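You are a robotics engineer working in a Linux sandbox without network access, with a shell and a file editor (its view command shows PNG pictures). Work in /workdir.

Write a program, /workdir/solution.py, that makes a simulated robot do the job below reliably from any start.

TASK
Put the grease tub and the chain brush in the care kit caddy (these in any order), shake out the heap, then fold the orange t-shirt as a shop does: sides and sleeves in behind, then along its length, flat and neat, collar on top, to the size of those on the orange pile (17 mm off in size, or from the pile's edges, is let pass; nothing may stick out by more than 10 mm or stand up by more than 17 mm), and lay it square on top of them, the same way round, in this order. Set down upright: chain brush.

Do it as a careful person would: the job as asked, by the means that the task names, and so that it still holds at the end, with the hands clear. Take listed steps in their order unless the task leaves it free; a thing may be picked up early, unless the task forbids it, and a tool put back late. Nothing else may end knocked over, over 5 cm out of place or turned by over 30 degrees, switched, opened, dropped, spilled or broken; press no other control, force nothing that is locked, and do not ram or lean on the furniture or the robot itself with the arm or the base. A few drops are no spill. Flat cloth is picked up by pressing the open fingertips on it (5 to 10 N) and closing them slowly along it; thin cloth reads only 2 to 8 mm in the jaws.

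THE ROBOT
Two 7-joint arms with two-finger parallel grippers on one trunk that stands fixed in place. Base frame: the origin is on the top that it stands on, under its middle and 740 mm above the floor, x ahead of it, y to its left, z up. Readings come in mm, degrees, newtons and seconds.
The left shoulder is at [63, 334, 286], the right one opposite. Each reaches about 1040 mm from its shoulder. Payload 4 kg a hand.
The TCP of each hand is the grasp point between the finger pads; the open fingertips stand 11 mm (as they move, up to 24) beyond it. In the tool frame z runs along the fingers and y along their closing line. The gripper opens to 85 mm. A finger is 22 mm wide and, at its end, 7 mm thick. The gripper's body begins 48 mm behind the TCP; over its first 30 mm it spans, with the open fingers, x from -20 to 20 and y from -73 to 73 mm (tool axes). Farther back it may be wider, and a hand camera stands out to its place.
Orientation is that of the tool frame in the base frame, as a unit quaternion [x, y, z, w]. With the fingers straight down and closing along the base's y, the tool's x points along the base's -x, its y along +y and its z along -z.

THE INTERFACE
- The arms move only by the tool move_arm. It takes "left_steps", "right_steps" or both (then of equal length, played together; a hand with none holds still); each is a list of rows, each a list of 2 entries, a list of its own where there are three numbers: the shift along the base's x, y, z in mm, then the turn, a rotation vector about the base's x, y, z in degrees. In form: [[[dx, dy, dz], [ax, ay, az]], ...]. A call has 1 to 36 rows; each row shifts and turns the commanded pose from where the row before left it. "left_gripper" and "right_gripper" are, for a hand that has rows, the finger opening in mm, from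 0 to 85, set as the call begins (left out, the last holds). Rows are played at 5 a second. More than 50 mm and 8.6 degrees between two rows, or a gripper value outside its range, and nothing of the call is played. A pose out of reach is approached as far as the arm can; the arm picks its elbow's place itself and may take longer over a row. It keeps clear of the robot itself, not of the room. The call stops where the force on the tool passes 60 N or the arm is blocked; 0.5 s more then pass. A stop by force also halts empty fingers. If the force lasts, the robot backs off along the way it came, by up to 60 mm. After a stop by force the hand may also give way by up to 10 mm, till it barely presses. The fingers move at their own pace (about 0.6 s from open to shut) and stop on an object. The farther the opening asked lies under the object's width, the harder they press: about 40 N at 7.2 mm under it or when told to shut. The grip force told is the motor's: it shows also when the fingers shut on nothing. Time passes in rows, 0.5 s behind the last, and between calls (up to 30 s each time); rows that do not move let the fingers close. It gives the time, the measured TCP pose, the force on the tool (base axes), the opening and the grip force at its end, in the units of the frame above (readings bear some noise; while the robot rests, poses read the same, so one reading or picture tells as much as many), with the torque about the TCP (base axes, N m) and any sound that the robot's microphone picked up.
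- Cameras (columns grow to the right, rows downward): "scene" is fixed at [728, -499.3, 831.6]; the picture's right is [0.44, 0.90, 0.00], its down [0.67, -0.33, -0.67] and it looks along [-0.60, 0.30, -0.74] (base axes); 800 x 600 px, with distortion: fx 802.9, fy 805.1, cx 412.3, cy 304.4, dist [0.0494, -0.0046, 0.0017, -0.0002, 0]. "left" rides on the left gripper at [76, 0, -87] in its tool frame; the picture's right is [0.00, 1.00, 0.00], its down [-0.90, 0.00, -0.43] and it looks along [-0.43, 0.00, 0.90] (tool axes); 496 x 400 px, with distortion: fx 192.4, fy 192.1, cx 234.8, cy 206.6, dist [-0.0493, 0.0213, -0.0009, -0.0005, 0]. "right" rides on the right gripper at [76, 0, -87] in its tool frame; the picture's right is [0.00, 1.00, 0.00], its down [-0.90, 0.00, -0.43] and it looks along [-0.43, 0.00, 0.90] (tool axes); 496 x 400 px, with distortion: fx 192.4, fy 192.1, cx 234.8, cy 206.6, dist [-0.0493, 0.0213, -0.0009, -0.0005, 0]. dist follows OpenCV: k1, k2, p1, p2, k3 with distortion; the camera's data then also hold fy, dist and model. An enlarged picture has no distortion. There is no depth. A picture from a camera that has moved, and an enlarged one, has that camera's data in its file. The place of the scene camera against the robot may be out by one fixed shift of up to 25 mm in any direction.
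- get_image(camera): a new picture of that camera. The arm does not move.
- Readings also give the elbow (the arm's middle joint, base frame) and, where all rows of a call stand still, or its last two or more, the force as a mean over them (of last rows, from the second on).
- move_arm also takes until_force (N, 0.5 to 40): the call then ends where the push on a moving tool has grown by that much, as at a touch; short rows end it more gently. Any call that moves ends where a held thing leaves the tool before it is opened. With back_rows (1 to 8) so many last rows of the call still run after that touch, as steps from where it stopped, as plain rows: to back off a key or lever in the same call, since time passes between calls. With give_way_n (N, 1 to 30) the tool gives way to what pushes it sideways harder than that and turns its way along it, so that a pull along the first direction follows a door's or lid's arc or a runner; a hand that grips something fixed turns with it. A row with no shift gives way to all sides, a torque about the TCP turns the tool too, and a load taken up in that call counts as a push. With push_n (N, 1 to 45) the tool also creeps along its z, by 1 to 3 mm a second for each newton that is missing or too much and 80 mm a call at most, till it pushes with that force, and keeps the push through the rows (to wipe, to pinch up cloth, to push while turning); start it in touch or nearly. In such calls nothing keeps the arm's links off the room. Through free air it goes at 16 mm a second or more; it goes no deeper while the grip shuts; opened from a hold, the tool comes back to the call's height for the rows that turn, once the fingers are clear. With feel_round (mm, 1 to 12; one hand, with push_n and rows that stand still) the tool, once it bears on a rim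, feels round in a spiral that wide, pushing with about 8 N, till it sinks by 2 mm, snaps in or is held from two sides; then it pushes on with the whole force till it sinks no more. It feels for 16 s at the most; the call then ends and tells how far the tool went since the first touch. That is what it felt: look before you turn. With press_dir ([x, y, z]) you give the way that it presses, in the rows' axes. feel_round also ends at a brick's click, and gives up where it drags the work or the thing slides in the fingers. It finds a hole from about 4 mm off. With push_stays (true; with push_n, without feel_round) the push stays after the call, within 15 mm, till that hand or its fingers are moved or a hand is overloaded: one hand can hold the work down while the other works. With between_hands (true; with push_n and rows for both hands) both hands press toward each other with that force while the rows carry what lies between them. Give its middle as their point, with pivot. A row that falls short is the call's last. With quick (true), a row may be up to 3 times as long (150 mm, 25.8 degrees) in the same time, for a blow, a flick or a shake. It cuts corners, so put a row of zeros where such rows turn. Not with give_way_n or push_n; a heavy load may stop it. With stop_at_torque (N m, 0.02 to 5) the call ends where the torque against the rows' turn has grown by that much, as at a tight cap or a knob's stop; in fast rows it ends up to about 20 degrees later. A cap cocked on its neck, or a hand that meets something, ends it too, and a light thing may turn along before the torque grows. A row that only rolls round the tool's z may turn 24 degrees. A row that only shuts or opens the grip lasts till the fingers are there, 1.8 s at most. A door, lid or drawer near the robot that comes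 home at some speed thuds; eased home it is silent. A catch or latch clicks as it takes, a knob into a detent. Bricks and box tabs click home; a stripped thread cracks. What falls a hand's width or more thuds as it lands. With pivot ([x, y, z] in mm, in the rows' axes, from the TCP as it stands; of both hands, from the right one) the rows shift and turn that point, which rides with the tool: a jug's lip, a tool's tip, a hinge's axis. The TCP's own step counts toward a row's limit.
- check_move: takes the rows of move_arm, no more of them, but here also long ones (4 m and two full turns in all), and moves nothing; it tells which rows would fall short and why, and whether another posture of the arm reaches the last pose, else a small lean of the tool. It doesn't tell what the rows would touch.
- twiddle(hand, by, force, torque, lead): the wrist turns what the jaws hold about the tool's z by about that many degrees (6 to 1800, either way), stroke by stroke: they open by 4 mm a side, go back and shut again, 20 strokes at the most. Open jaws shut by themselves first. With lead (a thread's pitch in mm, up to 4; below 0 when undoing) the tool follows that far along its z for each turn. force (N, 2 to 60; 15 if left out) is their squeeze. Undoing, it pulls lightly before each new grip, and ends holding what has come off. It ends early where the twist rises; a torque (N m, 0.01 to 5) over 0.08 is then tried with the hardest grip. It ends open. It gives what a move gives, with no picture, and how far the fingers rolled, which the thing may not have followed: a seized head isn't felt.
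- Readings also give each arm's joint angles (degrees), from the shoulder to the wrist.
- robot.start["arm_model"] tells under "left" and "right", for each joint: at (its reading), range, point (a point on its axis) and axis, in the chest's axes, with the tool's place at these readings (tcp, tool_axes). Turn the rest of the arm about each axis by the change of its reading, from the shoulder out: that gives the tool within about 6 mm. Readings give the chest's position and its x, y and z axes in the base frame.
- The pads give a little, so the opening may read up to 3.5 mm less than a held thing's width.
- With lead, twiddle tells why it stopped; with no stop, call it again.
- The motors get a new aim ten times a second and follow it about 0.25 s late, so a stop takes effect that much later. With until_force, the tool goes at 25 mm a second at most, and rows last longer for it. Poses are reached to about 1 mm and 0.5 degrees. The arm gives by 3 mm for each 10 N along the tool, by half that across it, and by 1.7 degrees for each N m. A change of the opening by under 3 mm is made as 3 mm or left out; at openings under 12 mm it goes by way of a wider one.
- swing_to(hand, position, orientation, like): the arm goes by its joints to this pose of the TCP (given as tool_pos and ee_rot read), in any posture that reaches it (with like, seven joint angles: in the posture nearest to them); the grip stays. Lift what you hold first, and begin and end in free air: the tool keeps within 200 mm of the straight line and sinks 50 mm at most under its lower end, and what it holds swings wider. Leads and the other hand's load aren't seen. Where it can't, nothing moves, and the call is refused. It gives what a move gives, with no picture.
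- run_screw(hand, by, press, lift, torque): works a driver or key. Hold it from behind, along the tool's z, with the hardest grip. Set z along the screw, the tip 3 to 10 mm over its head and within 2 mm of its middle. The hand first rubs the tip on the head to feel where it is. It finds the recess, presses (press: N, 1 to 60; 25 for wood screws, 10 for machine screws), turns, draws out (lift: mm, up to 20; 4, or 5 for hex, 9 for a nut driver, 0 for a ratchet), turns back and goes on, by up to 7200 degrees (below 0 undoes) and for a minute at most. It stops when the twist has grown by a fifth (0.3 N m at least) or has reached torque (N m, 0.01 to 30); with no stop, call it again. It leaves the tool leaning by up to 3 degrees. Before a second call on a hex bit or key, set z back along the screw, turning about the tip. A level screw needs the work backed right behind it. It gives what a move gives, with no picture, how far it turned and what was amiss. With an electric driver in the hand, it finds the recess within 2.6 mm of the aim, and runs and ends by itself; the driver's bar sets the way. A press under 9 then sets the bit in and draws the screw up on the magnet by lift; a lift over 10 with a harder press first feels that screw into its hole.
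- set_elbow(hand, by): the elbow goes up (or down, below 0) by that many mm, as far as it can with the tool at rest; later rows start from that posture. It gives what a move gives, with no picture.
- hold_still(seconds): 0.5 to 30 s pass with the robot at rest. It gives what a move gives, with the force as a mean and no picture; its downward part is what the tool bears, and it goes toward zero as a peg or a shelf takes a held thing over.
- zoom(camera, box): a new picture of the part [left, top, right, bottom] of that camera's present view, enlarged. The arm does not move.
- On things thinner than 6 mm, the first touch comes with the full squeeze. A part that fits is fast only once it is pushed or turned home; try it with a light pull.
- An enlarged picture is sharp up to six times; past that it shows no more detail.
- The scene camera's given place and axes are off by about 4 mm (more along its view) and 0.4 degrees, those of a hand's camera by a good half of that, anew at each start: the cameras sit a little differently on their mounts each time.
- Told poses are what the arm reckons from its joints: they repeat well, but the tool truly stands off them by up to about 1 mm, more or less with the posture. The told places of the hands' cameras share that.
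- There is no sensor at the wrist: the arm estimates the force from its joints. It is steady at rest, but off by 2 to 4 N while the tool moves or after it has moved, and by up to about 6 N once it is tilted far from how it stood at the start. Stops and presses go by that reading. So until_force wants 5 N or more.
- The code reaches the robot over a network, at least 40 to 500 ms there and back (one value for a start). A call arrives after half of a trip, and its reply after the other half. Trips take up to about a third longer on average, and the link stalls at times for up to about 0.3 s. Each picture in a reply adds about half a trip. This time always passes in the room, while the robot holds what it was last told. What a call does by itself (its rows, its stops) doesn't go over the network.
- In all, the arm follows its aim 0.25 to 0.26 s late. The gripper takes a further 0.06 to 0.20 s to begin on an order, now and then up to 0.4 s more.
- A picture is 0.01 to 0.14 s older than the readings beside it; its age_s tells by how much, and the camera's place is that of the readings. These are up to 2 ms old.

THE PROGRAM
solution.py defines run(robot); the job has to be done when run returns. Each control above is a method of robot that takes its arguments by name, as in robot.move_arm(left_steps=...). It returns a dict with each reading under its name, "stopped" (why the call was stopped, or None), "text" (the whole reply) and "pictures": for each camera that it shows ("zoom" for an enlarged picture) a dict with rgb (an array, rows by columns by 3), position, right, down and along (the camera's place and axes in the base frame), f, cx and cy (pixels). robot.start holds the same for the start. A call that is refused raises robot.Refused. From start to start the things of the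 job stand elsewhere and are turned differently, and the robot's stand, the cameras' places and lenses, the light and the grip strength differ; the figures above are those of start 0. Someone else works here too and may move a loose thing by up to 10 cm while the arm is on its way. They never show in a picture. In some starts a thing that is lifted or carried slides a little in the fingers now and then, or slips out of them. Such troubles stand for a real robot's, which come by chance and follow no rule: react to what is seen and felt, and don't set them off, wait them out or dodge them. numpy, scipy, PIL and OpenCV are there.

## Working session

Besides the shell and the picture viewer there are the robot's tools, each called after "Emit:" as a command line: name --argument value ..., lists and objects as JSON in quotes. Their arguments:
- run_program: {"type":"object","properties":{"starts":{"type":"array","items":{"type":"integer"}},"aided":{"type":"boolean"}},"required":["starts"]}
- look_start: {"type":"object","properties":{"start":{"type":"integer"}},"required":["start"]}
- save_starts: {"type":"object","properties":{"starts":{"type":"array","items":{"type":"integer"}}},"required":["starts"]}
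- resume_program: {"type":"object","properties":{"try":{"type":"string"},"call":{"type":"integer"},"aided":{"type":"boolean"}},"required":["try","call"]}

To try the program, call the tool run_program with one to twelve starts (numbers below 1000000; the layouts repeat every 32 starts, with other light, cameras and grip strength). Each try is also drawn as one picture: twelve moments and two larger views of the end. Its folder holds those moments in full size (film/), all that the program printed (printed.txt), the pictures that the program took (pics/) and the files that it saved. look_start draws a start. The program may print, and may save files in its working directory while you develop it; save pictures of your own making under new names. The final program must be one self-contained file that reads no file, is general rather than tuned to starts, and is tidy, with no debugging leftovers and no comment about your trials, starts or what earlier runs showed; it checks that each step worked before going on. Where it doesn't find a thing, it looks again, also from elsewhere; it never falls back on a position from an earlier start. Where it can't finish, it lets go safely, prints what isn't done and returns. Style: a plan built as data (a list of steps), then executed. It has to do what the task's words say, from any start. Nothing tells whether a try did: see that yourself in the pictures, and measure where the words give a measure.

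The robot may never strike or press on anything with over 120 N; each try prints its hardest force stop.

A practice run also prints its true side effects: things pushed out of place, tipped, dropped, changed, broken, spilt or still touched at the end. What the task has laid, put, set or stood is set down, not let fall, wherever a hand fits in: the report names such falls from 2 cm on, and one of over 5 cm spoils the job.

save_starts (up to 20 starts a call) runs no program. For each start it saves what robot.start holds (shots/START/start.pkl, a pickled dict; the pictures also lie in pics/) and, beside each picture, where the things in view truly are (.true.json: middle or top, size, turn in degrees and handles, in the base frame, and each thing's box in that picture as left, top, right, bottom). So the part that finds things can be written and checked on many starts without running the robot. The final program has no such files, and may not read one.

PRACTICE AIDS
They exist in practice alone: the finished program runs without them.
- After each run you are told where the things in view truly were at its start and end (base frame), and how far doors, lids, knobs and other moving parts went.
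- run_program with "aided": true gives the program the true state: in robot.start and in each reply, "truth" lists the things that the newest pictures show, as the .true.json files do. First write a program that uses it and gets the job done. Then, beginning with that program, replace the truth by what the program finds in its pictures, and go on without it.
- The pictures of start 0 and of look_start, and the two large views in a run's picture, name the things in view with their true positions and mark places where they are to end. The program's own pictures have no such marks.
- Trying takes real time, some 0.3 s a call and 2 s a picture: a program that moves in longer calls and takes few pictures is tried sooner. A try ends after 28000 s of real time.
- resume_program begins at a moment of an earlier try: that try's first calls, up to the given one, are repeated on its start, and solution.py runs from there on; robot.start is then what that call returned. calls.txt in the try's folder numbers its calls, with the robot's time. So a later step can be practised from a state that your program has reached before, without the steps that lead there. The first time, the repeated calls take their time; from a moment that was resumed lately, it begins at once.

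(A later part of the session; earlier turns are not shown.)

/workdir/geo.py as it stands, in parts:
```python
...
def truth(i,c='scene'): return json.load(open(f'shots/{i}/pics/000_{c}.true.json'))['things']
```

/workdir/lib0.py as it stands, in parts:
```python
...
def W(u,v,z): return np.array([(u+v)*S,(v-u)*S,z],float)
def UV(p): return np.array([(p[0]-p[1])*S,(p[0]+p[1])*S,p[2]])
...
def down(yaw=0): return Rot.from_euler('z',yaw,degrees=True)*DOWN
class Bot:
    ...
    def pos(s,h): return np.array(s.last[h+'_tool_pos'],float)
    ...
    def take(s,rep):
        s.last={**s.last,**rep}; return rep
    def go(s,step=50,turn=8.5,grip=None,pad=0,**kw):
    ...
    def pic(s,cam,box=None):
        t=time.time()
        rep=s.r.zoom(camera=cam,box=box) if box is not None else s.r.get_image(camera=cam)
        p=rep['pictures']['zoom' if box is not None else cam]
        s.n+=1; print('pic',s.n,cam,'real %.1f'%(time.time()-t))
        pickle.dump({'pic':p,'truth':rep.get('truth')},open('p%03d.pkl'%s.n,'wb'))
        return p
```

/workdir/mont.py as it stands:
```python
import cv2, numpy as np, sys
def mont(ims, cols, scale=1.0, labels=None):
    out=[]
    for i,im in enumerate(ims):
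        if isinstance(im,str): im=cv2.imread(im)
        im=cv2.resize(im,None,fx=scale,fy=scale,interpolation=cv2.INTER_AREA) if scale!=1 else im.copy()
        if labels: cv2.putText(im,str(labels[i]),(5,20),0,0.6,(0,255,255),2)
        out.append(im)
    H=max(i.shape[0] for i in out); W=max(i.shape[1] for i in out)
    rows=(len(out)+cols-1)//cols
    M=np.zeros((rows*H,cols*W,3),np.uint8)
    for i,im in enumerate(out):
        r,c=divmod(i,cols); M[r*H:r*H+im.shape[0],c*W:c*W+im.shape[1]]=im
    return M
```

View /workdir/v/a.png

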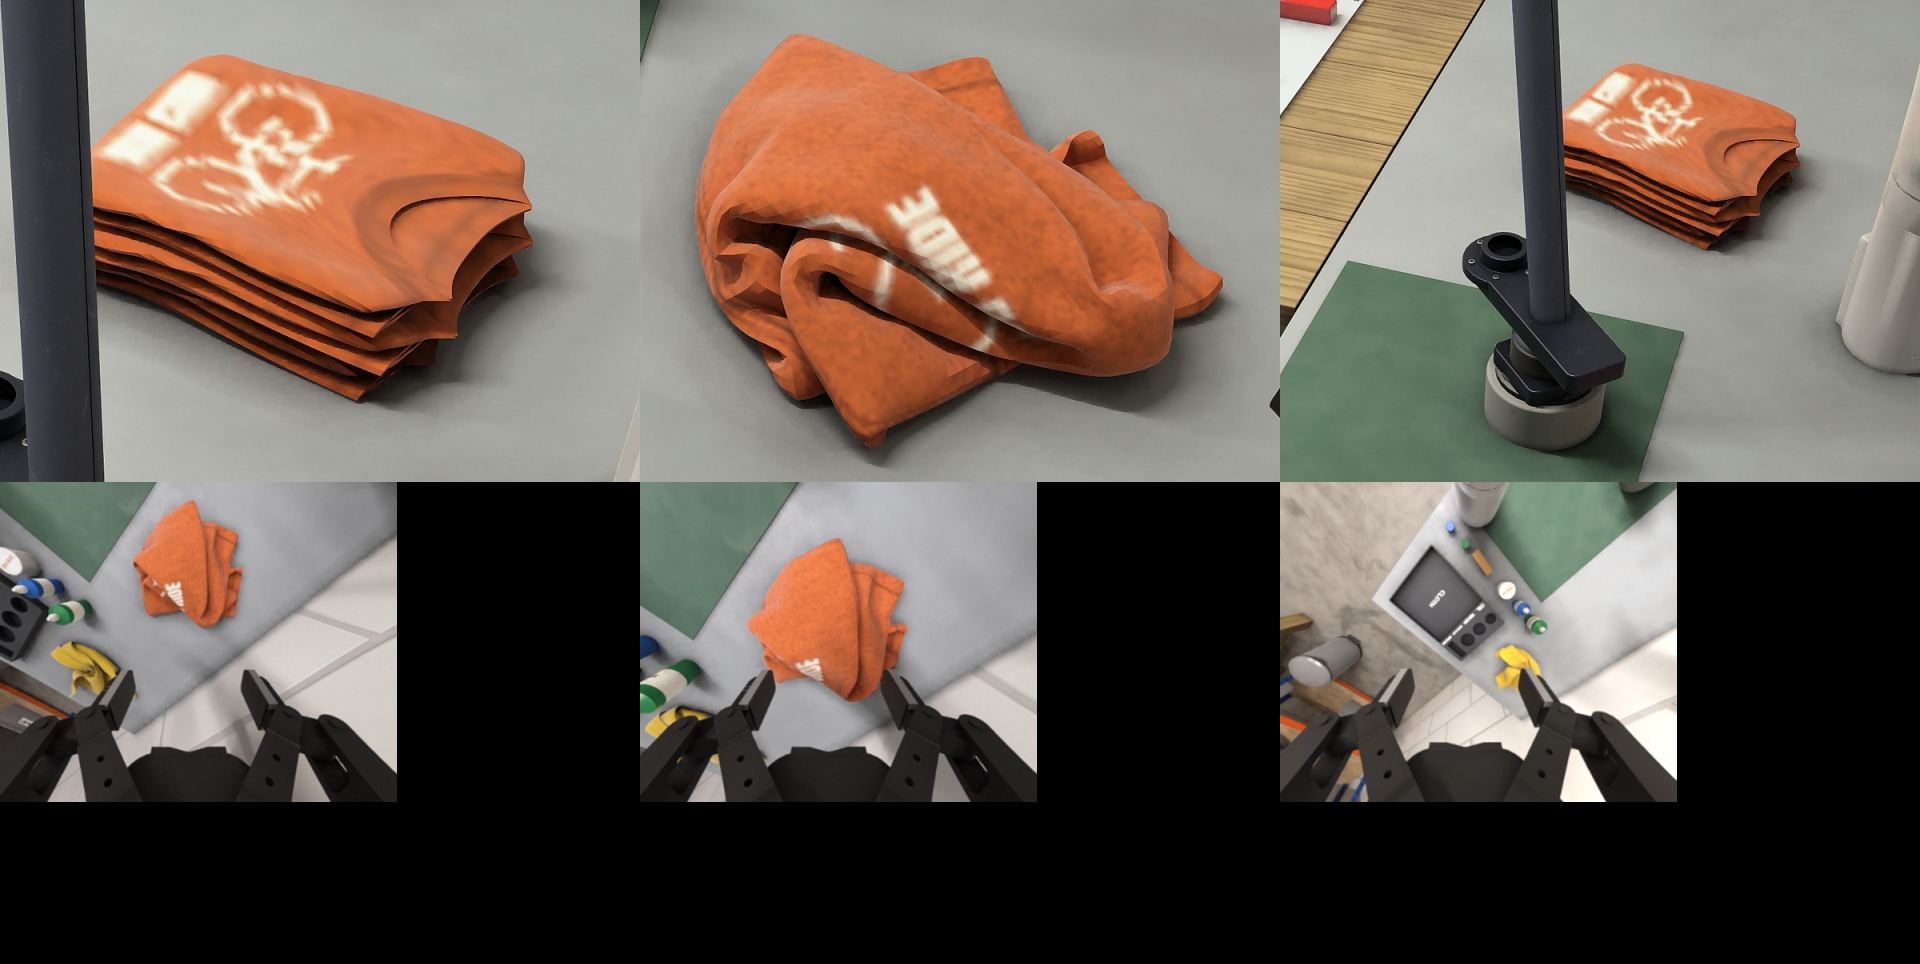

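```bash
cd /workdir; cat >> lib0.py <<'E'
def shirt(rep):
    for t in rep.get('truth') or []:
        if t['name']=='orange t-shirt': return t
def tell(rep):
    t=shirt(rep)
    if t: print('  shirt',[UV(c).round().astype(int).tolist() for c in t['own_corners']],'neck',UV(t['neck']).round(),'open',t['lies_open'],'top',t['top_z'])
    return t
def yaw_uv(d):
    "tool yaw that closes the fingers along uv direction d"
    w=W(d[0],d[1],0); a=np.degrees(np.arctan2(w[1],w[0]))-90
    return (a+90)%180-90
def hold(b,hands,grip=None,n=1,**kw):
    a={h+'_steps':[[[0,0,0],[0,0,0]]]*n for h in hands}
    if grip is not None: a.update({h+'_gripper':grip for h in hands})
    t=time.time(); rep=b.take(b.r.move_arm(**a,**kw))
    print('hold',grip,kw,'real %.1f'%(time.time()-t),'t',rep['time_s'],rep['stopped'],[(h,UV(b.pos(h)).round(1).tolist(),rep[h+'_force'],rep[h+'_finger_gap']) for h in hands])
    return rep
E
cat > ex.py <<'E'
def run(robot):
    b=Bot(robot)
    t=tell(robot.start)
    c=UV(t['centre']); tip=UV(t['own_corners'][3]); d=(tip-c)[:2]; d/=np.linalg.norm(d)
    g=tip[:2]-22*d
    R=down(yaw_uv([-d[1],d[0]]))
    b.go(left=(W(c[0]+60,c[1]+60,220),down(0)),right=(W(400,0,330),down(0)))
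    b.pic('left',[100,0,400,240])
    b.go(left=(W(g[0],g[1],45),R),grip=45)
    b.pic('left')
    b.go(left=(W(g[0],g[1],10),R),until_force=6)
    hold(b,['left'],grip=0,n=2,push_n=7)
    b.pic('left')
    b.go(left=(W(g[0],g[1]-30,300),R))
    b.pic('scene')
    b.go(left=(W(100,250,560),R))
    tell(robot.get_image(camera='scene'))
    Rh=Rot.from_matrix(np.stack([[0,0,1],np.cross(W(-.5,.866,0),[0,0,1]),W(-.5,.866,0)],1))
    print(robot.check_move(right_steps=[[list(W(330,-60,280)-b.pos('right')),[0,0,0]]])['text'])
    rep=b.take(robot.swing_to(hand='right',position=list(W(330,-60,300)),orientation=list(Rh.as_quat())))
    print(rep['text'])
    tell(robot.get_image(camera='right'))
    b.pic('right')
E
cat lib0.py ex.py > solution.py
```

```text
(no output)
```

Emit:
run_program --starts '[0,30]' --aided true

```text
start 0: the program crashed; ended at 13 s after 13 calls; force stops 0; side effects: club tee is still touched; picture: runs/005_start0/film.png
truly, at the start (base frame, mm): grease tub middle [244.0, -254.0, 19.0], turned -53.0 degrees; care kit caddy top [268.0, -436.0, 4.0], turned -45.0 degrees; chain brush middle [182.0, -317.0, 18.0], turned -50.0 degrees; orange t-shirt middle [267.0, 55.0, 22.0], its own corners (two of the hem, then the upper outer ends) [[224.0, 89.0, 3.0], [274.0, 54.0, 2.0], [227.0, -3.0, 1.0], [350.0, 146.0, 2.0]], the middle of its top edge [320.0, 30.0, 2.0], 22% lying open; yellow polishing cloth middle [482.0, -190.0, 16.0], its own corners [[506.0, -205.0, 1.0], [440.0, -266.0, 1.0], [548.0, -249.0, 48.0], [583.0, -112.0, 1.0]], 27% lying open; care kit caddy middle [299.0, -405.0, 11.0], turned -45.0 degrees; wash bottle middle [329.0, -170.0, 49.0], turned -45.0 degrees; oil bottle middle [285.0, -214.0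, 44.0], turned -45.0 degrees; bottle cap middle [142.0, -357.0, 10.0], turned -45.0 degrees; bottle cap middle [108.0, -391.0, 10.0], turned -45.0 degrees
truly, at the end (base frame, mm): grease tub middle [244.0, -254.0, 19.0], turned -53.0 degrees; care kit caddy top [268.0, -436.0, 4.0], turned -45.0 degrees; chain brush middle [182.0, -317.0, 18.0], turned -50.0 degrees; orange t-shirt middle [216.0, 64.0, 436.0], its own corners (two of the hem, then the upper outer ends) [[181.0, 93.0, 426.0], [148.0, 71.0, 347.0], [191.0, 7.0, 251.0], [267.0, 124.0, 518.0]], the middle of its top edge [259.0, 98.0, 344.0], 12% lying open; oil bottle middle [285.0, -214.0, 44.0], turned -45.0 degrees; wash bottle middle [329.0, -170.0, 49.0], turned -45.0 degrees; care kit caddy middle [299.0, -405.0, 11.0], turned -45.0 degrees; bottle cap middle [142.0, -357.0, 10.0], turned -45.0 degrees; bottle cap middle [108.0, -391.0, 10.0], turned -45.0 degrees; yellow polishing cloth middle [482.0, -190.0, 16.0], its own corners [[506.0, -205.0, 1.0], [440.0, -266.0, 1.0], [548.0, -249.0, 48.0], [583.0, -112.0, 1.0]], 27% lying open
  shirt [[95, 221, 3], [156, 232, 2], [163, 158, 1], [144, 351, 2]] neck [205. 247.   2.] open 0.22 top 65.0
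move 6 rows real 1.9 t 2.5 None [('left', [208.7, 287.2, 219.2], [0.7, -0.4, -0.7], 85.1), ('right', [400.2, -0.2, 329.9], [-0.2, -1.3, 0.9], 85.1)]
pic 1 left real 1.1
move 6 rows real 3.4 t 4.5 None [('left', [145.8, 329.7, 45.9], [0.4, -1.8, 0.6], 45.2)]
pic 2 left real 1.4
move 1 rows real 10.4 t 6.4 stopped in row 1 (left hand): the force on the tool changed by as much as was asked; the commanded pose now lies on the row's line, as far along as the tool got [('left', [146.2, 328.5, 29.0], [0.3, -0.7, 2.9], 45.6)]
hold 0 {'push_n': 7} real 16.7 t 8.4 None [('left', [147.2, 329.1, 30.6], [1.1, -1.1, 7.2], 8.4)]
pic 3 left real 1.8
move 6 rows real 14.3 t 10.4 None [('left', [142.9, 298.8, 296.3], [0.1, -0.1, -2.0], 8.0)]
pic 4 scene real 2.0
move 6 rows real 11.2 t 12.4 None [('left', [102.6, 252.1, 544.0], [0.1, -0.8, -2.1], 8.0)]
  shirt [[62, 195, 426], [59, 161, 344], [143, 151, 250], [100, 276, 518]] neck [119. 257. 346.] open 0.13 top 550.0
every row is in reach
Traceback (most recent call last):
  File "solution.py", line 73, in run
    rep=b.take(robot.swing_to(hand='right',position=list(W(330,-60,300)),orientation=list(Rh.as_quat())))
               ~~~~~~~~~~~~~~^^^^^^^^^^^^^^^^^^^^^^^^^^^^^^^^^^^^^^^^^^^^^^^^^^^^^^^^^^^^^^^^^^^^^^^^^^^
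Refused: it found no way there; nothing moved

start 30: the program crashed; ended at 12 s after 13 calls; force stops 0; side effects: club tee is still touched; picture: runs/005_start30/film.png
truly, at the start (base frame, mm): grease tub middle [273.0, -294.0, 19.0], turned -81.0 degrees; care kit caddy top [304.0, -471.0, 4.0], turned -45.0 degrees; chain brush middle [205.0, -340.0, 18.0], turned -41.0 degrees; orange t-shirt middle [306.0, 16.0, 22.0], its own corners (two of the hem, then the upper outer ends) [[262.0, 49.0, 3.0], [314.0, 15.0, 2.0], [268.0, -43.0, 1.0], [386.0, 109.0, 2.0]], the middle of its top edge [359.0, -8.0, 2.0], 22% lying open; care kit caddy middle [335.0, -440.0, 11.0], turned -45.0 degrees; wash bottle middle [364.0, -206.0, 49.0], turned -45.0 degrees; yellow polishing cloth middle [517.0, -225.0, 16.0], its own corners [[541.0, -240.0, 1.0], [476.0, -301.0, 1.0], [583.0, -285.0, 48.0], [618.0, -147.0, 1.0]], 27% lying open; bottle cap middle [178.0, -392.0, 10.0], turned -45.0 degrees; bottle cap middle [144.0, -426.0, 10.0], turned -45.0 degrees; oil bottle middle [320.0, -250.0, 44.0], turned -45.0 degrees
truly, at the end (base frame, mm): grease tub middle [273.0, -294.0, 19.0], turned -81.0 degrees; care kit caddy top [304.0, -471.0, 4.0], turned -45.0 degrees; chain brush middle [205.0, -340.0, 18.0], turned -41.0 degrees; orange t-shirt middle [233.0, 72.0, 411.0], its own corners (two of the hem, then the upper outer ends) [[193.0, 87.0, 409.0], [154.0, 43.0, 332.0], [244.0, 21.0, 209.0], [269.0, 121.0, 507.0]], the middle of its top edge [214.0, 90.0, 298.0], 13% lying open; oil bottle middle [320.0, -250.0, 44.0], turned -45.0 degrees; wash bottle middle [364.0, -206.0, 49.0], turned -45.0 degrees; bottle cap middle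 [178.0, -392.0, 10.0], turned -45.0 degrees; care kit caddy middle [335.0, -440.0, 11.0], turned -45.0 degrees; bottle cap middle [144.0, -426.0, 10.0], turned -45.0 degrees; yellow polishing cloth middle [517.0, -225.0, 16.0], its own corners [[541.0, -240.0, 1.0], [476.0, -301.0, 1.0], [583.0, -285.0, 48.0], [618.0, -147.0, 1.0]], 27% lying open
  shirt [[151, 220, 3], [211, 233, 2], [220, 159, 1], [196, 350, 2]] neck [260. 248.   2.] open 0.22 top 65.0
move 7 rows real 2.2 t 2.5 None [('left', [265.1, 287.0, 220.3], [0.8, 0.5, 0.4], 85.1), ('right', [399.2, -0.1, 329.7], [-0.6, -1.0, 1.7], 85.1)]
pic 1 left real 0.9
move 6 rows real 3.6 t 4.4 None [('left', [197.9, 328.6, 44.6], [0.2, 1.5, 1.7], 45.2)]
pic 2 left real 1.2
move 1 rows real 11.5 t 6.2 stopped in row 1 (left hand): the force on the tool changed by as much as was asked; the commanded pose now lies on the row's line, as far along as the tool got [('left', [198.1, 328.5, 28.8], [0.0, 1.4, 4.3], 45.6)]
hold 0 {'push_n': 7} real 15.9 t 8.2 None [('left', [199.2, 329.0, 31.4], [1.1, -0.5, 6.9], 8.4)]
pic 3 left real 1.4
move 6 rows real 13.6 t 10.0 None [('left', [195.4, 297.9, 295.9], [0.5, 1.0, 0.2], 8.0)]
pic 4 scene real 1.9
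move 6 rows real 10.6 t 12.0 None [('left', [106.3, 253.2, 541.7], [0.6, 1.1, 1.6], 8.0)]
  shirt [[73, 197, 410], [78, 137, 332], [141, 187, 208], [105, 276, 507]] neck [ 83. 214. 298.] open 0.12 top 544.0
every row is in reach
Traceback (most recent call last):
  File "solution.py", line 73, in run
    rep=b.take(robot.swing_to(hand='right',position=list(W(330,-60,300)),orientation=list(Rh.as_quat())))
               ~~~~~~~~~~~~~~^^^^^^^^^^^^^^^^^^^^^^^^^^^^^^^^^^^^^^^^^^^^^^^^^^^^^^^^^^^^^^^^^^^^^^^^^^^
Refused: it found no way there; nothing moved
```

```bash
cd /workdir; ls runs; for d in runs/*start0 runs/*start30; do echo $d; done; cut -c1-300 $(ls -d runs/*start0 | tail -1)/printed.txt; grep -E "^(move|hold|  shirt)" runs/*start30/printed.txt
```

```text
002_start1
004_start0
005_start0
005_start30
runs/004_start0
runs/005_start0
runs/005_start30
  shirt [[95, 221, 3], [156, 232, 2], [163, 158, 1], [144, 351, 2]] neck [205. 247.   2.] open 0.22 top 65.0
move 6 rows real 1.9 t 2.5 None [('left', [208.7, 287.2, 219.2], [0.7, -0.4, -0.7], 85.1), ('right', [400.2, -0.2, 329.9], [-0.2, -1.3, 0.9], 85.1)]
pic 1 left real 1.1
move 6 rows real 3.4 t 4.5 None [('left', [145.8, 329.7, 45.9], [0.4, -1.8, 0.6], 45.2)]
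pic 2 left real 1.4
move 1 rows real 10.4 t 6.4 stopped in row 1 (left hand): the force on the tool changed by as much as was asked; the commanded pose now lies on the row's line, as far along as the tool got [('left', [146.2, 328.5, 29.0], [0.3, -0.7, 2.9], 45.6)]
hold 0 {'push_n': 7} real 16.7 t 8.4 None [('left', [147.2, 329.1, 30.6], [1.1, -1.1, 7.2], 8.4)]
pic 3 left real 1.8
move 6 rows real 14.3 t 10.4 None [('left', [142.9, 298.8, 296.3], [0.1, -0.1, -2.0], 8.0)]
pic 4 scene real 2.0
move 6 rows real 11.2 t 12.4 None [('left', [102.6, 252.1, 544.0], [0.1, -0.8, -2.1], 8.0)]
  shirt [[62, 195, 426], [59, 161, 344], [143, 151, 250], [100, 276, 518]] neck [119. 257. 346.] open 0.13 top 550.0
every row is in reach
Traceback (most recent call last):
  File "solution.py", line 73, in run
    rep=b.take(robot.swing_to(hand='right',position=list(W(330,-60,300)),orientation=list(Rh.as_quat())))
               ~~~~~~~~~~~~~~^^^^^^^^^^^^^^^^^^^^^^^^^^^^^^^^^^^^^^^^^^^^^^^^^^^^^^^^^^^^^^^^^^^^^^^^^^^
Refused: it found no way there; nothing moved
  shirt [[151, 220, 3], [211, 233, 2], [220, 159, 1], [196, 350, 2]] neck [260. 248.   2.] open 0.22 top 65.0
move 7 rows real 2.2 t 2.5 None [('left', [265.1, 287.0, 220.3], [0.8, 0.5, 0.4], 85.1), ('right', [399.2, -0.1, 329.7], [-0.6, -1.0, 1.7], 85.1)]
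move 6 rows real 3.6 t 4.4 None [('left', [197.9, 328.6, 44.6], [0.2, 1.5, 1.7], 45.2)]
move 1 rows real 11.5 t 6.2 stopped in row 1 (left hand): the force on the tool changed by as much as was asked; the commanded pose now lies on the row's line, as far along as the tool got [('left', [198.1, 328.5, 28.8], [0.0, 1.4, 4.3], 45.6)]
hold 0 {'push_n': 7} real 15.9 t 8.2 None [('left', [199.2, 329.0, 31.4], [1.1, -0.5, 6.9], 8.4)]
move 6 rows real 13.6 t 10.0 None [('left', [195.4, 297.9, 295.9], [0.5, 1.0, 0.2], 8.0)]
move 6 rows real 10.6 t 12.0 None [('left', [106.3, 253.2, 541.7], [0.6, 1.1, 1.6], 8.0)]
  shirt [[73, 197, 410], [78, 137, 332], [141, 187, 208], [105, 276, 507]] neck [ 83. 214. 298.] open 0.12 top 544.0
```

```bash
cd /workdir; ls runs/005_start0/pics runs/005_start0/film; python3 -c "
from mont import *
import glob
d='runs/005_start0/'
f=sorted(glob.glob(d+'pics/*.png'))[3:]+[sorted(glob.glob(d+'film/*.png'))[-1]]
cv2.imwrite('v/a.png',mont(f,3,0.8))
"
```

```text
runs/005_start0/film:
00_0s.png
01_0s.png
02_6s.png
03_6s.png
04_6s.png
05_10s.png
06_10s.png
07_12s.png
08_12s.png
09_12s.png
10_13s.png
11_13s.png

runs/005_start0/pics:
000_left.json
000_left.png
000_right.json
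000_right.png
000_scene.json
000_scene.png
002_zoom.json
002_zoom.png
004_left.json
004_left.png
008_left.json
008_left.png
010_scene.json
010_scene.png
012_scene.json
012_scene.png
```

View /workdir/v/a.png

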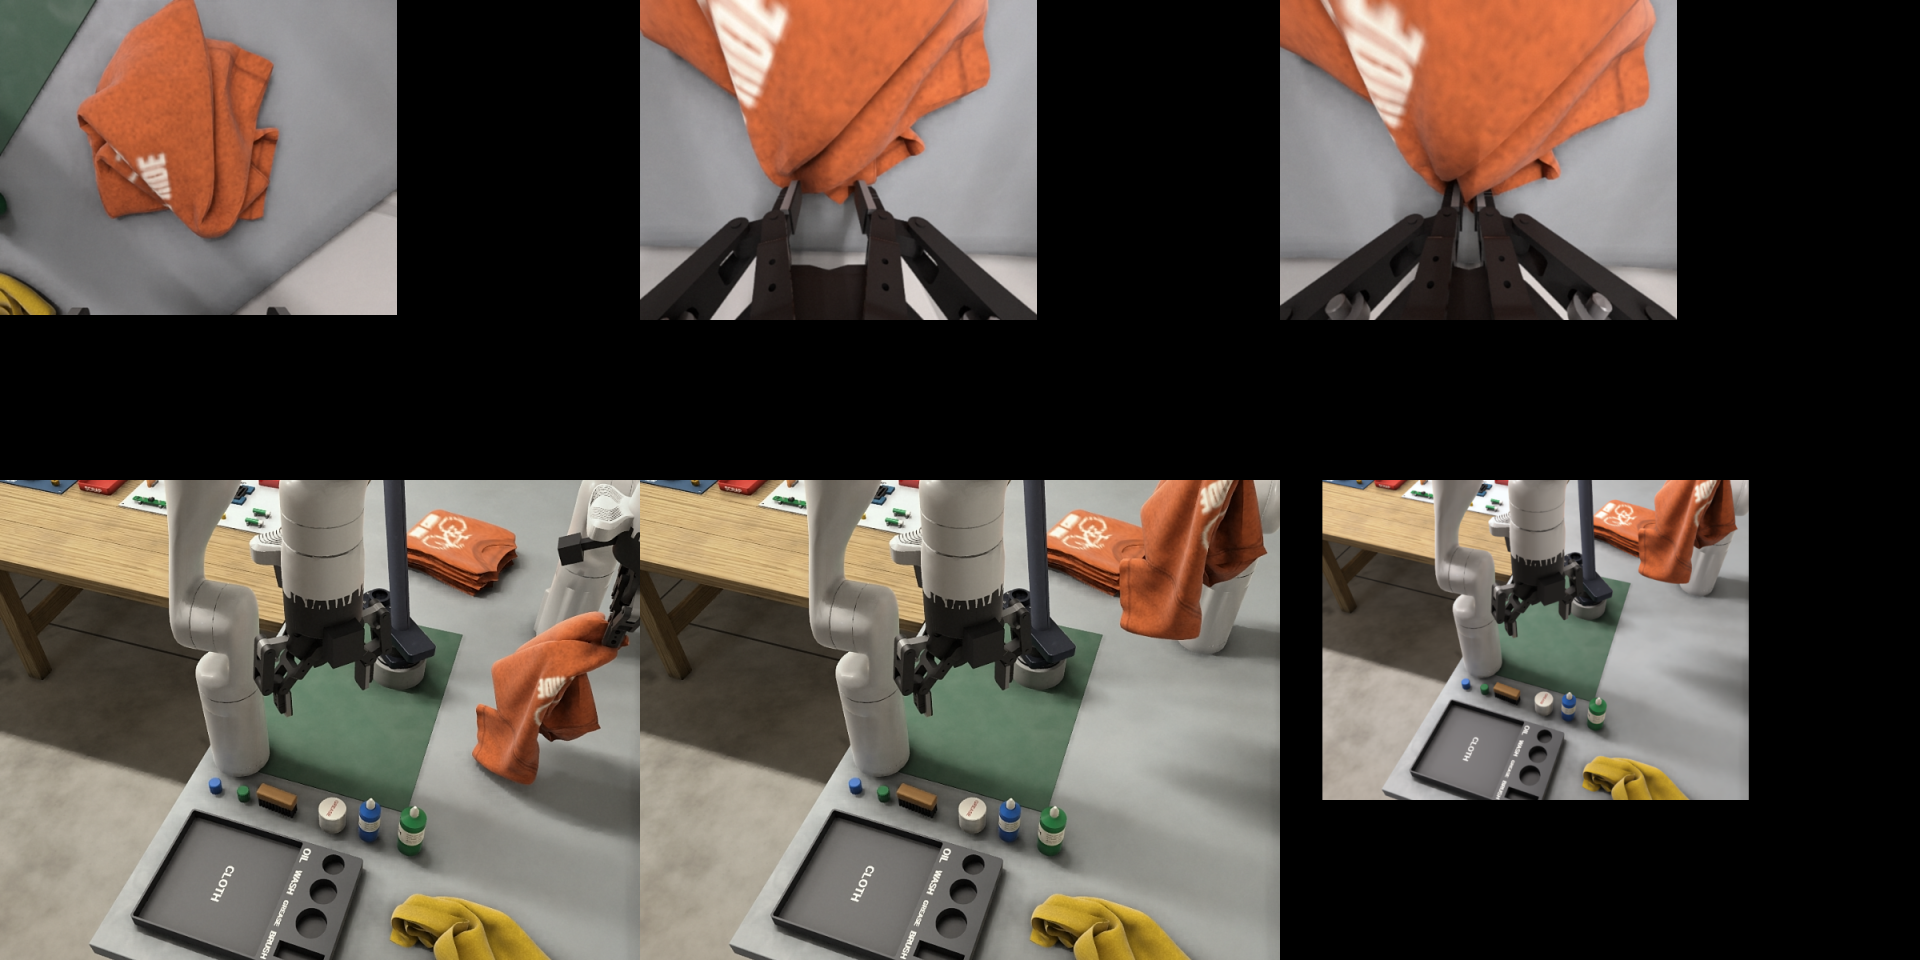

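```bash
cd /workdir; which gcc g++ cc clang; cat > lib.py <<'E'
import numpy as np, cv2, time, pickle
from scipy.spatial.transform import Rotation as Rot
S=np.sqrt(.5)
TB=np.array([[S,S,0],[-S,S,0],[0,0,1.]])   # table -> base
def W(p): return TB@np.asarray(p,float)
def UV(p): return TB.T@np.asarray(p,float)
BASE={'left':UV([60,330,0])[:2],'right':UV([60,-330,0])[:2]}
def unit(a): a=np.asarray(a,float); return a/np.linalg.norm(a)
def ang(d): return np.degrees(np.arctan2(d[1],d[0]))
def dirv(a): return np.array([np.cos(np.radians(a)),np.sin(np.radians(a))])
def wrap(a): return (a+180)%360-180
def rot_of(q):
    "q=(u,v,z,yaw,lu,lv): yaw=direction of camera side; lean vector deg: where the fingertips point"
    R=Rot.from_euler('z',q[3],degrees=True)*Rot.from_matrix(np.diag([1.,-1,-1]))
    return Rot.from_matrix(TB)*Rot.from_rotvec([q[5],-q[4],0],degrees=True)*R
def pose_of(h,rep):
    p=UV(rep[h+'_tool_pos']); M=TB.T@Rot.from_quat(rep[h+'_ee_rot']).as_matrix()
    z=M[:,2]; t=np.degrees(np.arccos(np.clip(-z[2],-1,1))); l=z[:2]/max(np.linalg.norm(z[:2]),1e-9)*t
    M=Rot.from_rotvec([l[1],-l[0],0],degrees=True).inv().as_matrix()@M
    return np.array([*p,ang(M[:,0]),*l])
def outer(h,q):
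    w=q[:2]-310*np.sin(np.radians(np.linalg.norm(q[4:6])))*q[4:6]/max(np.linalg.norm(q[4:6]),1e-9)
    return ang(q[:2]-BASE[h])
def P(xy,z,yaw,lean=(0,0)): return np.array([xy[0],xy[1],z,yaw,lean[0],lean[1]],float)
class Bot:
    def __init__(s,robot):
        s.r=robot; s.last=dict(robot.start); s.n=0; s.cmd={}
        for h in BASE: s.sync(h)
    def sync(s,h):
        q=pose_of(h,s.last); o=outer(h,q)
        q[3]=o+wrap(q[3]-o) if h not in s.cmd else s.cmd[h][3]+wrap(q[3]-s.cmd[h][3])
        s.cmd[h]=q
    def pose(s,h):
        q=pose_of(h,s.last); q[3]=s.cmd[h][3]+wrap(q[3]-s.cmd[h][3]); return q
    def take(s,rep):
        s.last.update(rep); return rep
    def yaw(s,h,xy,a,sym=True,near=None):
        "camera-side direction a (or its opposite) that is within joint range"
        o=ang(np.array(xy[:2])-BASE[h])
        c=[o+wrap(a+k-o) for k in ((0,180) if sym else (0,))]
        ref=o if near is None else near
        return min(c,key=lambda y:abs(y-ref)+1000*(abs(y-o)>160))
    def rows(s,paths,step,turn):
        k=max(len(p) for p in paths.values()); out={h:[] for h in paths}; cur={h:s.cmd[h] for h in paths}
        for i in range(k):
            tg={h:p[min(i,len(p)-1)] for h,p in paths.items()}
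            st=step[i] if np.ndim(step) else step
            n=1
            for h in paths:
                d=tg[h]-cur[h]; tilt=np.linalg.norm(d[4:]); pure=tilt<1e-6 and False
                n=max(n,int(np.ceil(np.linalg.norm(d[:3])/st*1.002)),int(np.ceil(np.hypot(abs(d[3]),tilt)*1.03/turn)))
            for h in paths:
                qs=[cur[h]+(tg[h]-cur[h])*j/n for j in range(n+1)]
                for a,b in zip(qs,qs[1:]):
                    out[h].append([W(b[:3]-a[:3]).tolist(),(rot_of(b)*rot_of(a).inv()).as_rotvec(degrees=True).tolist()])
                cur[h]=tg[h]
        return out,cur
    def go(s,step=50,turn=8.4,grip=None,**kw):
        paths={h:np.atleast_2d(np.array(kw.pop(h),float)) for h in ('left','right') if h in kw}
        rows,end=s.rows(paths,step,turn); n=len(next(iter(rows.values())))
        for i in range(0,n,36):
            a={h+'_steps':r[i:i+36] for h,r in rows.items()}
            for h in rows:
                g=grip.get(h) if isinstance(grip,dict) else grip
                if g is not None: a[h+'_gripper']=g
            t=time.time(); rep=s.take(s.r.move_arm(**a,**kw))
            if rep['stopped']: break
        for h in rows:
            s.cmd[h]=end[h]; q=s.pose(h)
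            err=np.linalg.norm(q[:3]-end[h][:3])
            if rep['stopped'] or 'push_n' in kw: 
                s.sync(h); s.cmd[h][2]-=0.3*max(rep[h+'_force'][2],0)
            print('%s %2d rows real %.0f t %.1f'%(h[0],n,time.time()-t,rep['time_s']),q.round(1).tolist(),'err %.1f'%err,rep[h+'_force'],rep[h+'_finger_gap'],grip,kw,(rep['stopped'] or '')[:90])
        return rep
    def hold(s,hands,n=1,**kw): return s.go(**{h:[s.cmd[h]]*n for h in hands},**kw)
    def pic(s,cam,box=None):
        rep=s.r.zoom(camera=cam,box=box) if box is not None else s.r.get_image(camera=cam)
        p=rep['pictures']['zoom' if box is not None else cam]
        s.n+=1; s.truth=shirt(rep) or getattr(s,'truth',None); print('pic',s.n,cam,end=' '); tell(rep); print()
        pickle.dump({'pic':p,'truth':rep.get('truth')},open('p%03d.pkl'%s.n,'wb'))
        return p
def shirt(rep):
    for t in rep.get('truth') or []:
        if t['name']=='orange t-shirt': return t
def tell(rep):
    t=shirt(rep)
    if t: print('  shirt',[UV(c).round().astype(int).tolist() for c in t['own_corners']],'neck',UV(t['neck']).round(),'open',t['lies_open'],'top',t['top_z'],end='')
    return t
def corners(b): return np.array([UV(c) for c in b.truth['own_corners']])
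def pinch(b,spots,opening=40):
    "spots: hand -> (xy, yaw)"
    b.go(**{h:[P(xy,max(b.cmd[h][2],70) if 0 else 70,y),P(xy,34,y)] for h,(xy,y) in spots.items()},grip=opening)
    for h,(xy,y) in spots.items(): b.go(**{h:P(xy,12,y)},until_force=5)
    for h in spots: b.hold([h],n=1,grip=0,push_n=7)
E
cat > ex.py <<'E'
def run(robot):
    b=Bot(robot)
    L=b.cmd['left'][3]
    b.go(left=[P((190,190),330,L),P((150,230),250,L),P((40,320),200,L)],right=[P((330,60),260,b.yaw('right',(330,60),-45,False))],step=[50,30,30])
    b.pic('right'); b.pic('scene')
    c=corners(b)[2]; d=unit(b.cmd['left'][:2]-c[:2]); g=c[:2]+20*d
    y=b.yaw('right',g,ang(-d),False)
    pinch(b,{'right':(g,y)})
    b.pic('right')
    b.hold(['left'],grip=85)
    b.go(left=[P((0,330),300,L),P((-20,330),330,L)],right=[P(g,100,y),P((170,170),300,y)])
    b.go(right=[P((170,200),600,y,(-10,35))])
    b.pic('left'); b.pic('scene')
    q=b.cmd['right']; dz=np.array([0,0,70,0,0,0])
    b.go(right=[q-dz,q,q-dz,q,q,q],step=140,quick=True)
    b.pic('left'); b.pic('scene')
E
cat lib.py ex.py > solution.py
```

```text
which: no gcc in (/usr/local/sbin:/usr/local/bin:/usr/sbin:/usr/bin:/sbin:/bin)
which: no g++ in (/usr/local/sbin:/usr/local/bin:/usr/sbin:/usr/bin:/sbin:/bin)
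which: no cc in (/usr/local/sbin:/usr/local/bin:/usr/sbin:/usr/bin:/sbin:/bin)
which: no clang in (/usr/local/sbin:/usr/local/bin:/usr/sbin:/usr/bin:/sbin:/bin)
```

Emit:
resume_program --try "runs/005_start0" --call 11 --aided true

```text
start 0: the program ran to its end; ended at 33 s after 16 calls; force stops 0; side effects: none; picture: runs/006_start0/film.png
truly, at the start (base frame, mm): grease tub middle [244.0, -254.0, 19.0], turned -53.0 degrees; care kit caddy top [268.0, -436.0, 4.0], turned -45.0 degrees; chain brush middle [182.0, -317.0, 18.0], turned -50.0 degrees; orange t-shirt middle [267.0, 55.0, 22.0], its own corners (two of the hem, then the upper outer ends) [[224.0, 89.0, 3.0], [274.0, 54.0, 2.0], [227.0, -3.0, 1.0], [350.0, 146.0, 2.0]], the middle of its top edge [320.0, 30.0, 2.0], 22% lying open; yellow polishing cloth middle [482.0, -190.0, 16.0], its own corners [[506.0, -205.0, 1.0], [440.0, -266.0, 1.0], [548.0, -249.0, 48.0], [583.0, -112.0, 1.0]], 27% lying open; care kit caddy middle [299.0, -405.0, 11.0], turned -45.0 degrees; wash bottle middle [329.0, -170.0, 49.0], turned -45.0 degrees; oil bottle middle [285.0, -214.0, 44.0], turned -45.0 degrees; bottle cap middle [142.0, -357.0, 10.0], turned -45.0 degrees; bottle cap middle [108.0, -391.0, 10.0], turned -45.0 degrees
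truly, at the end (base frame, mm): grease tub middle [244.0, -254.0, 19.0], turned -53.0 degrees; care kit caddy top [268.0, -436.0, 4.0], turned -45.0 degrees; chain brush middle [182.0, -317.0, 18.0], turned -50.0 degrees; orange t-shirt middle [221.0, 99.0, 25.0], its own corners (two of the hem, then the upper outer ends) [[185.0, 118.0, 2.0], [169.0, 52.0, 1.0], [302.0, 29.0, 3.0], [191.0, 225.0, 13.0]], the middle of its top edge [247.0, 119.0, 1.0], 22% lying open; wash bottle middle [329.0, -170.0, 49.0], turned -45.0 degrees
l 44 rows real 8 t 16.3 [118.9, 243.0, 462.6, -87.2, 0.4, -0.3] err 284.8 [0.2, 0.5, -1.9] 8.0 None {} 
r 44 rows real 8 t 16.3 [381.2, 15.1, 310.5, -206.8, -0.0, 0.1] err 84.8 [-0.4, -0.1, 0.4] 85.1 None {} 
pic 1 right   shirt [[86, 195, 319], [104, 144, 238], [182, 219, 130], [118, 267, 437]] neck [ 95. 254. 224.] open 0.11 top 468.0
pic 2 scene   shirt [[87, 194, 320], [101, 145, 239], [199, 225, 133], [118, 267, 438]] neck [ 88. 250. 224.] open 0.12 top 468.0
r  7 rows real 7 t 17.9 [375.8, 20.4, 301.5, -205.8, -0.0, 0.1] err 393.9 [-0.6, -1.2, -0.3] 40.5 40 {} 
r  1 rows real 7 t 19.4 [376.0, 20.4, 279.8, -205.9, -0.0, 0.1] err 394.1 [1.3, -1.6, 1.2] 40.5 None {'until_force': 5} 
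r  1 rows real 6 t 20.6 [375.9, 20.4, 278.8, -205.9, -0.0, 0.2] err 393.5 [0.6, -1.7, 0.8] 0.0 0 {'push_n': 7} 
pic 3 right   shirt [[75, 215, 318], [93, 163, 230], [185, 243, 127], [118, 269, 437]] neck [ 96. 269. 219.] open 0.11 top 466.0
l  1 rows real 15 t 23.5 [117.5, 247.9, 459.4, -87.4, -0.1, 0.7] err 280.2 [0.2, 0.5, -0.2] 85.1 85 {} 
l 27 rows real 6 t 28.1 [84.1, 251.9, 545.6, -87.4, 0.8, -0.1] err 251.9 [-0.1, -1.2, -0.9] 85.1 None {} 
r 27 rows real 6 t 28.1 [200.4, 215.4, 116.1, -46.6, -0.1, 0.0] err 191.8 [1.0, -1.9, 1.3] 0.0 None {} 
r  7 rows real 2 t 30.7 [201.0, 245.6, 417.1, -47.1, -9.8, 35.2] err 191.0 [-0.4, -3.6, -2.0] 0.0 None {} 
pic 4 left   shirt [[47, 214, 2], [83, 156, 1], [193, 234, 3], [-24, 294, 13]] neck [ 91. 259.   1.] open 0.22 top 80.0
pic 5 scene   shirt [[47, 214, 2], [83, 156, 1], [193, 234, 3], [-24, 294, 13]] neck [ 91. 259.   1.] open 0.22 top 80.0
r  6 rows real 1 t 32.9 [200.7, 245.2, 416.9, -47.0, -10.0, 35.2] err 191.1 [0.4, -2.4, -2.2] 0.0 None {'quick': True} 
pic 6 left   shirt [[47, 214, 2], [83, 156, 1], [193, 234, 3], [-24, 294, 13]] neck [ 91. 259.   1.] open 0.22 top 80.0
pic 7 scene   shirt [[47, 214, 2], [83, 156, 1], [193, 234, 3], [-24, 294, 13]] neck [ 91. 259.   1.] open 0.22 top 80.0
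```

```bash
cd /workdir; python3 - <<'E'
s=open('lib.py').read()
s=s.replace("""        q[3]=o+wrap(q[3]-o) if h not in s.cmd else s.cmd[h][3]+wrap(q[3]-s.cmd[h][3])""","""        ref=s.cmd[h][3] if h in s.cmd else o+s.last[h+'_joint angles'][6]*(-1 if h=='left' else 1)
        q[3]=ref+wrap(q[3]-ref)""")
s=s.replace("""            if rep['stopped']: break
""","""            for l in rep['text'].split('\\n'):
                if not l.startswith(('left_','right_','time_s','chest','left joints','right joints')): print('   >',l[:300])
            if rep['stopped']: break
""")
s=s.replace("if rep['stopped'] or 'push_n' in kw: ","if rep['stopped'] or 'push_n' in kw or err>20: ")
s=s.replace("(rep['stopped'] or '')[:90])","np.round(rep[h+'_joint angles']).astype(int).tolist())")
open('lib.py','w').write(s)
E
cat lib.py ex.py > solution.py
```

```text
(no output)
```

Emit:
resume_program --try "runs/005_start0" --call 11 --aided true

```text
start 0: the program ran to its end; ended at 36 s after 15 calls; force stops 0; side effects: club tee is still touched; picture: runs/007_start0/film.png
truly, at the start (base frame, mm): grease tub middle [244.0, -254.0, 19.0], turned -53.0 degrees; care kit caddy top [268.0, -436.0, 4.0], turned -45.0 degrees; chain brush middle [182.0, -317.0, 18.0], turned -50.0 degrees; orange t-shirt middle [267.0, 55.0, 22.0], its own corners (two of the hem, then the upper outer ends) [[224.0, 89.0, 3.0], [274.0, 54.0, 2.0], [227.0, -3.0, 1.0], [350.0, 146.0, 2.0]], the middle of its top edge [320.0, 30.0, 2.0], 22% lying open; yellow polishing cloth middle [482.0, -190.0, 16.0], its own corners [[506.0, -205.0, 1.0], [440.0, -266.0, 1.0], [548.0, -249.0, 48.0], [583.0, -112.0, 1.0]], 27% lying open; care kit caddy middle [299.0, -405.0,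 11.0], turned -45.0 degrees; wash bottle middle [329.0, -170.0, 49.0], turned -45.0 degrees; oil bottle middle [285.0, -214.0, 44.0], turned -45.0 degrees; bottle cap middle [142.0, -357.0, 10.0], turned -45.0 degrees; bottle cap middle [108.0, -391.0, 10.0], turned -45.0 degrees
truly, at the end (base frame, mm): grease tub middle [244.0, -254.0, 19.0], turned -53.0 degrees; care kit caddy top [268.0, -436.0, 4.0], turned -45.0 degrees; chain brush middle [182.0, -317.0, 18.0], turned -50.0 degrees; orange t-shirt middle [273.0, 51.0, 348.0], its own corners (two of the hem, then the upper outer ends) [[227.0, 67.0, 126.0], [271.0, -19.0, 281.0], [264.0, 14.0, 574.0], [301.0, 28.0, 152.0]], the middle of its top edge [327.0, 3.0, 381.0], 10% lying open
l 22 rows real 39 t 17.6 [40.3, 320.5, 199.8, -87.2, 0.1, -0.1] err 0.6 [1.1, -0.7, -0.9] 8.0 None {} [31, -1, -2, 130, 0, 51, 99]
r 22 rows real 39 t 17.6 [329.3, 60.3, 260.1, -45.0, 0.1, -0.1] err 0.8 [0.1, -1.6, 1.5] 85.1 None {} [-21, -4, -50, 118, -3, 65, -117]
pic 1 right   shirt [[6, 260, 80], [1, 226, 2], [153, 121, 3], [38, 344, 174]] neck [ 62. 309.  10.] open 0.2 top 206.0
pic 2 scene   shirt [[3, 260, 80], [3, 228, 2], [153, 121, 3], [38, 344, 174]] neck [ 63. 309.  10.] open 0.21 top 206.0
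r  7 rows real 13 t 20.4 [142.8, 138.3, 33.4, -60.5, -0.1, -0.1] err 0.9 [-1.1, 0.3, 1.5] 40.5 40 {} [67, 34, 1, 124, -2, 22, -170]
   > stopped in row 1 (right hand): the force on the tool changed by as much as was asked; the commanded pose now lies on the row's line, as far along as the tool got
r  1 rows real 7 t 21.8 [142.8, 138.9, 24.8, -60.5, -0.2, 0.0] err 12.8 [0.0, 0.1, 4.5] 40.5 None {'until_force': 5} [67, 35, 1, 124, -2, 20, -170]
r  1 rows real 31 t 27.4 [142.3, 139.2, 26.3, -60.4, -0.0, -0.2] err 2.9 [-0.9, -0.7, 7.6] 3.6 0 {'push_n': 7} [67, 35, 1, 124, -2, 21, -170]
pic 3 right   shirt [[4, 260, 80], [1, 227, 2], [153, 122, 8], [38, 344, 174]] neck [ 64. 310.  10.] open 0.19 top 206.0
l  1 rows real 10 t 29.0 [40.3, 320.2, 199.7, -87.4, 0.1, 0.2] err 0.5 [1.0, -0.6, -0.6] 85.1 85 {} [31, -1, -3, 130, 0, 51, 98]
l  8 rows real 11 t 31.4 [-19.7, 330.4, 329.7, -87.5, 0.1, 0.2] err 0.6 [1.7, 0.2, -0.8] 85.1 None {} [29, -18, 1, 117, 1, 81, 104]
r  8 rows real 11 t 31.4 [170.6, 169.0, 300.4, -60.3, -0.2, 0.1] err 1.2 [0.8, 0.1, -0.1] 3.6 None {} [78, 10, 20, 97, -4, 73, -162]
r  7 rows real 9 t 33.4 [171.4, 198.8, 600.7, -60.1, -10.0, 35.1] err 2.0 [-0.5, -2.8, -1.4] 3.6 None {} [81, -9, 16, 70, 4, 82, -169]
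pic 4 left   shirt [[106, 212, 133], [199, 188, 282], [177, 197, 575], [191, 249, 155]] neck [235. 231. 384.] open 0.11 top 601.0
pic 5 scene   shirt [[114, 203, 131], [203, 177, 283], [177, 197, 574], [200, 231, 155]] neck [232. 233. 384.] open 0.1 top 601.0
r  6 rows real 10 t 35.8 [171.1, 198.6, 600.2, -60.1, -10.0, 35.1] err 1.8 [0.5, -1.4, -2.0] 3.6 None {'quick': True} [72, -8, 10, 71, 2, 81, -167]
pic 6 left   shirt [[112, 209, 126], [207, 177, 282], [177, 197, 574], [198, 231, 153]] neck [231. 232. 382.] open 0.1 top 601.0
pic 7 scene   shirt [[112, 210, 126], [206, 177, 281], [177, 197, 574], [195, 232, 153]] neck [231. 233. 382.] open 0.1 top 601.0
```

```bash
cd /workdir; cat > show.py <<'E'
import sys,glob,os
from mont import *
d=sorted(glob.glob('runs/'+sys.argv[1]+'*'))[0]
f=[x for x in sorted(glob.glob(d+'/pics/*.png')) if not os.path.basename(x).startswith('000')]
if len(sys.argv)>2: f=eval('f['+sys.argv[2]+']')
ims=[cv2.imread(x) for x in f]
ims=[cv2.resize(i,None,fx=min(500/i.shape[1],400/i.shape[0]),fy=min(500/i.shape[1],400/i.shape[0]),interpolation=cv2.INTER_AREA) for i in ims]
cv2.imwrite('v/a.png',mont(ims,4,1,[os.path.basename(x)[:-4] for x in f]))
E
python3 show.py 007
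```

```text
(no output)
```

View /workdir/v/a.png

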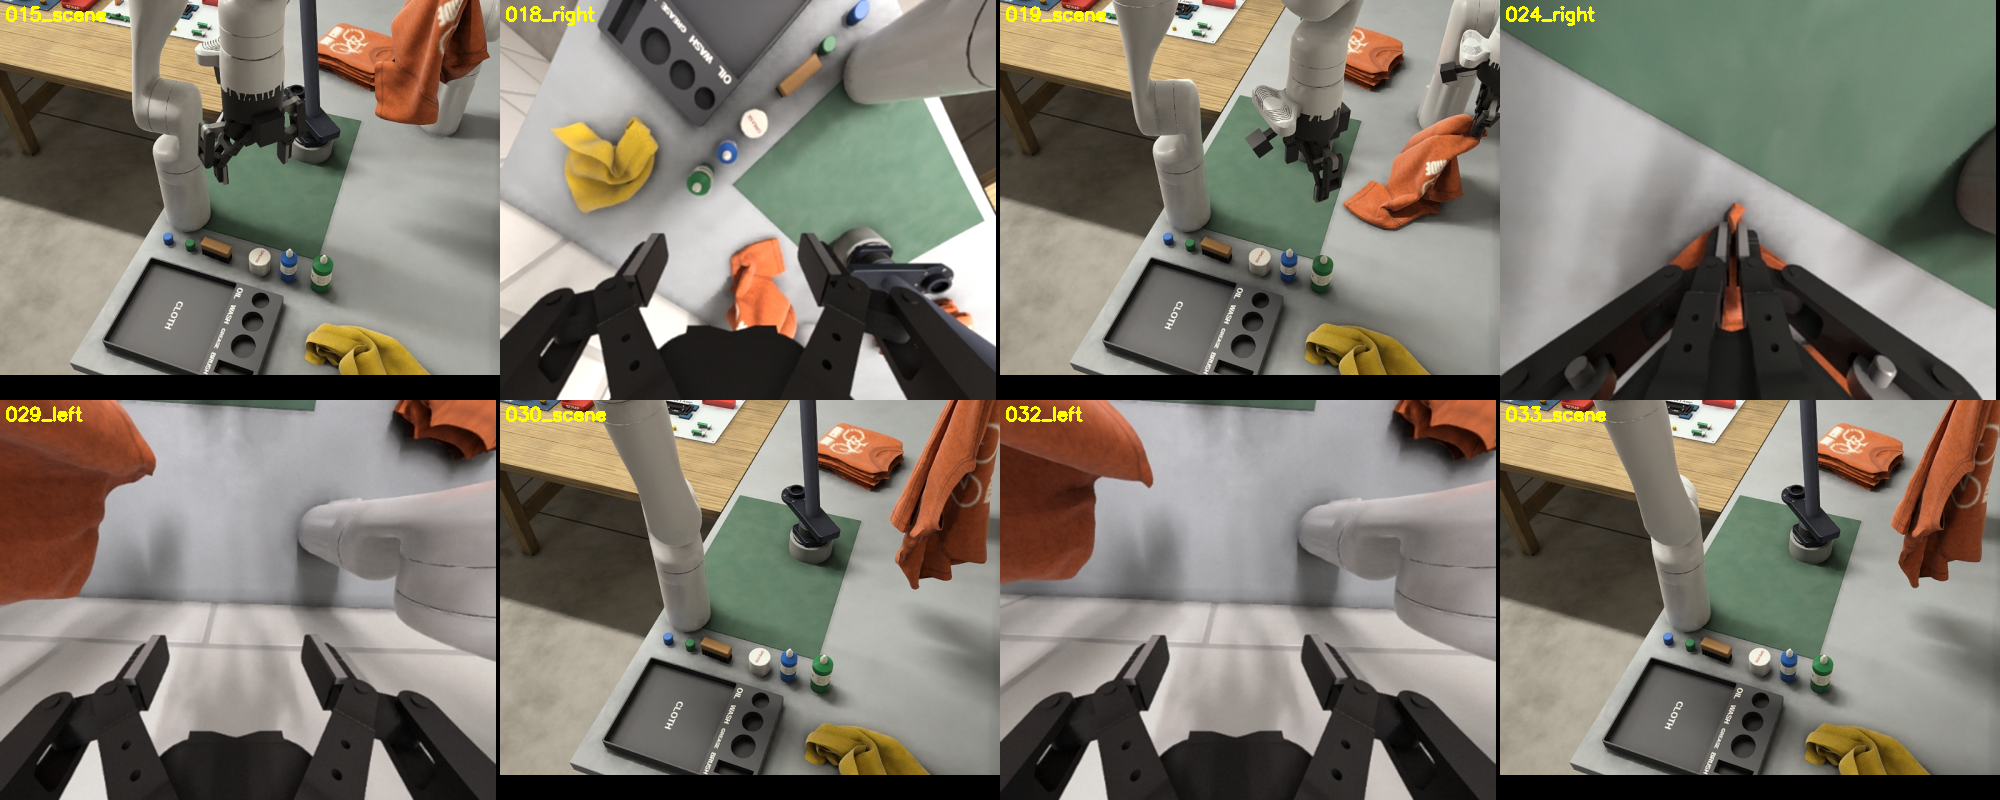

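```bash
cd /workdir; cat runs/007_start0/calls.txt | tail -5; cat > ex.py <<'E'
def run(robot):
    b=Bot(robot)
    R=b.cmd['right'][3]; L=b.cmd['left'][3]
    b.go(left=[P((-20,350),420,L),P((-20,350),420,L),P((20,340),300,L),P((50,320),250,-90)],right=[P((130,270),560,R,(-10,25)),P((130,270),465,R,(-10,15)),P((210,150),330,R),P((290,50),230,R)],step=[50,30,40,40])
    b.pic('left'); b.pic('scene')
    b.pic('left',[100,60,400,300])
E
cat lib.py ex.py > solution.py
```

```text
22 33.5 s get_image
23 33.6 s get_image
24 35.8 s move_arm
25 35.9 s get_image
26 36.1 s get_image
```

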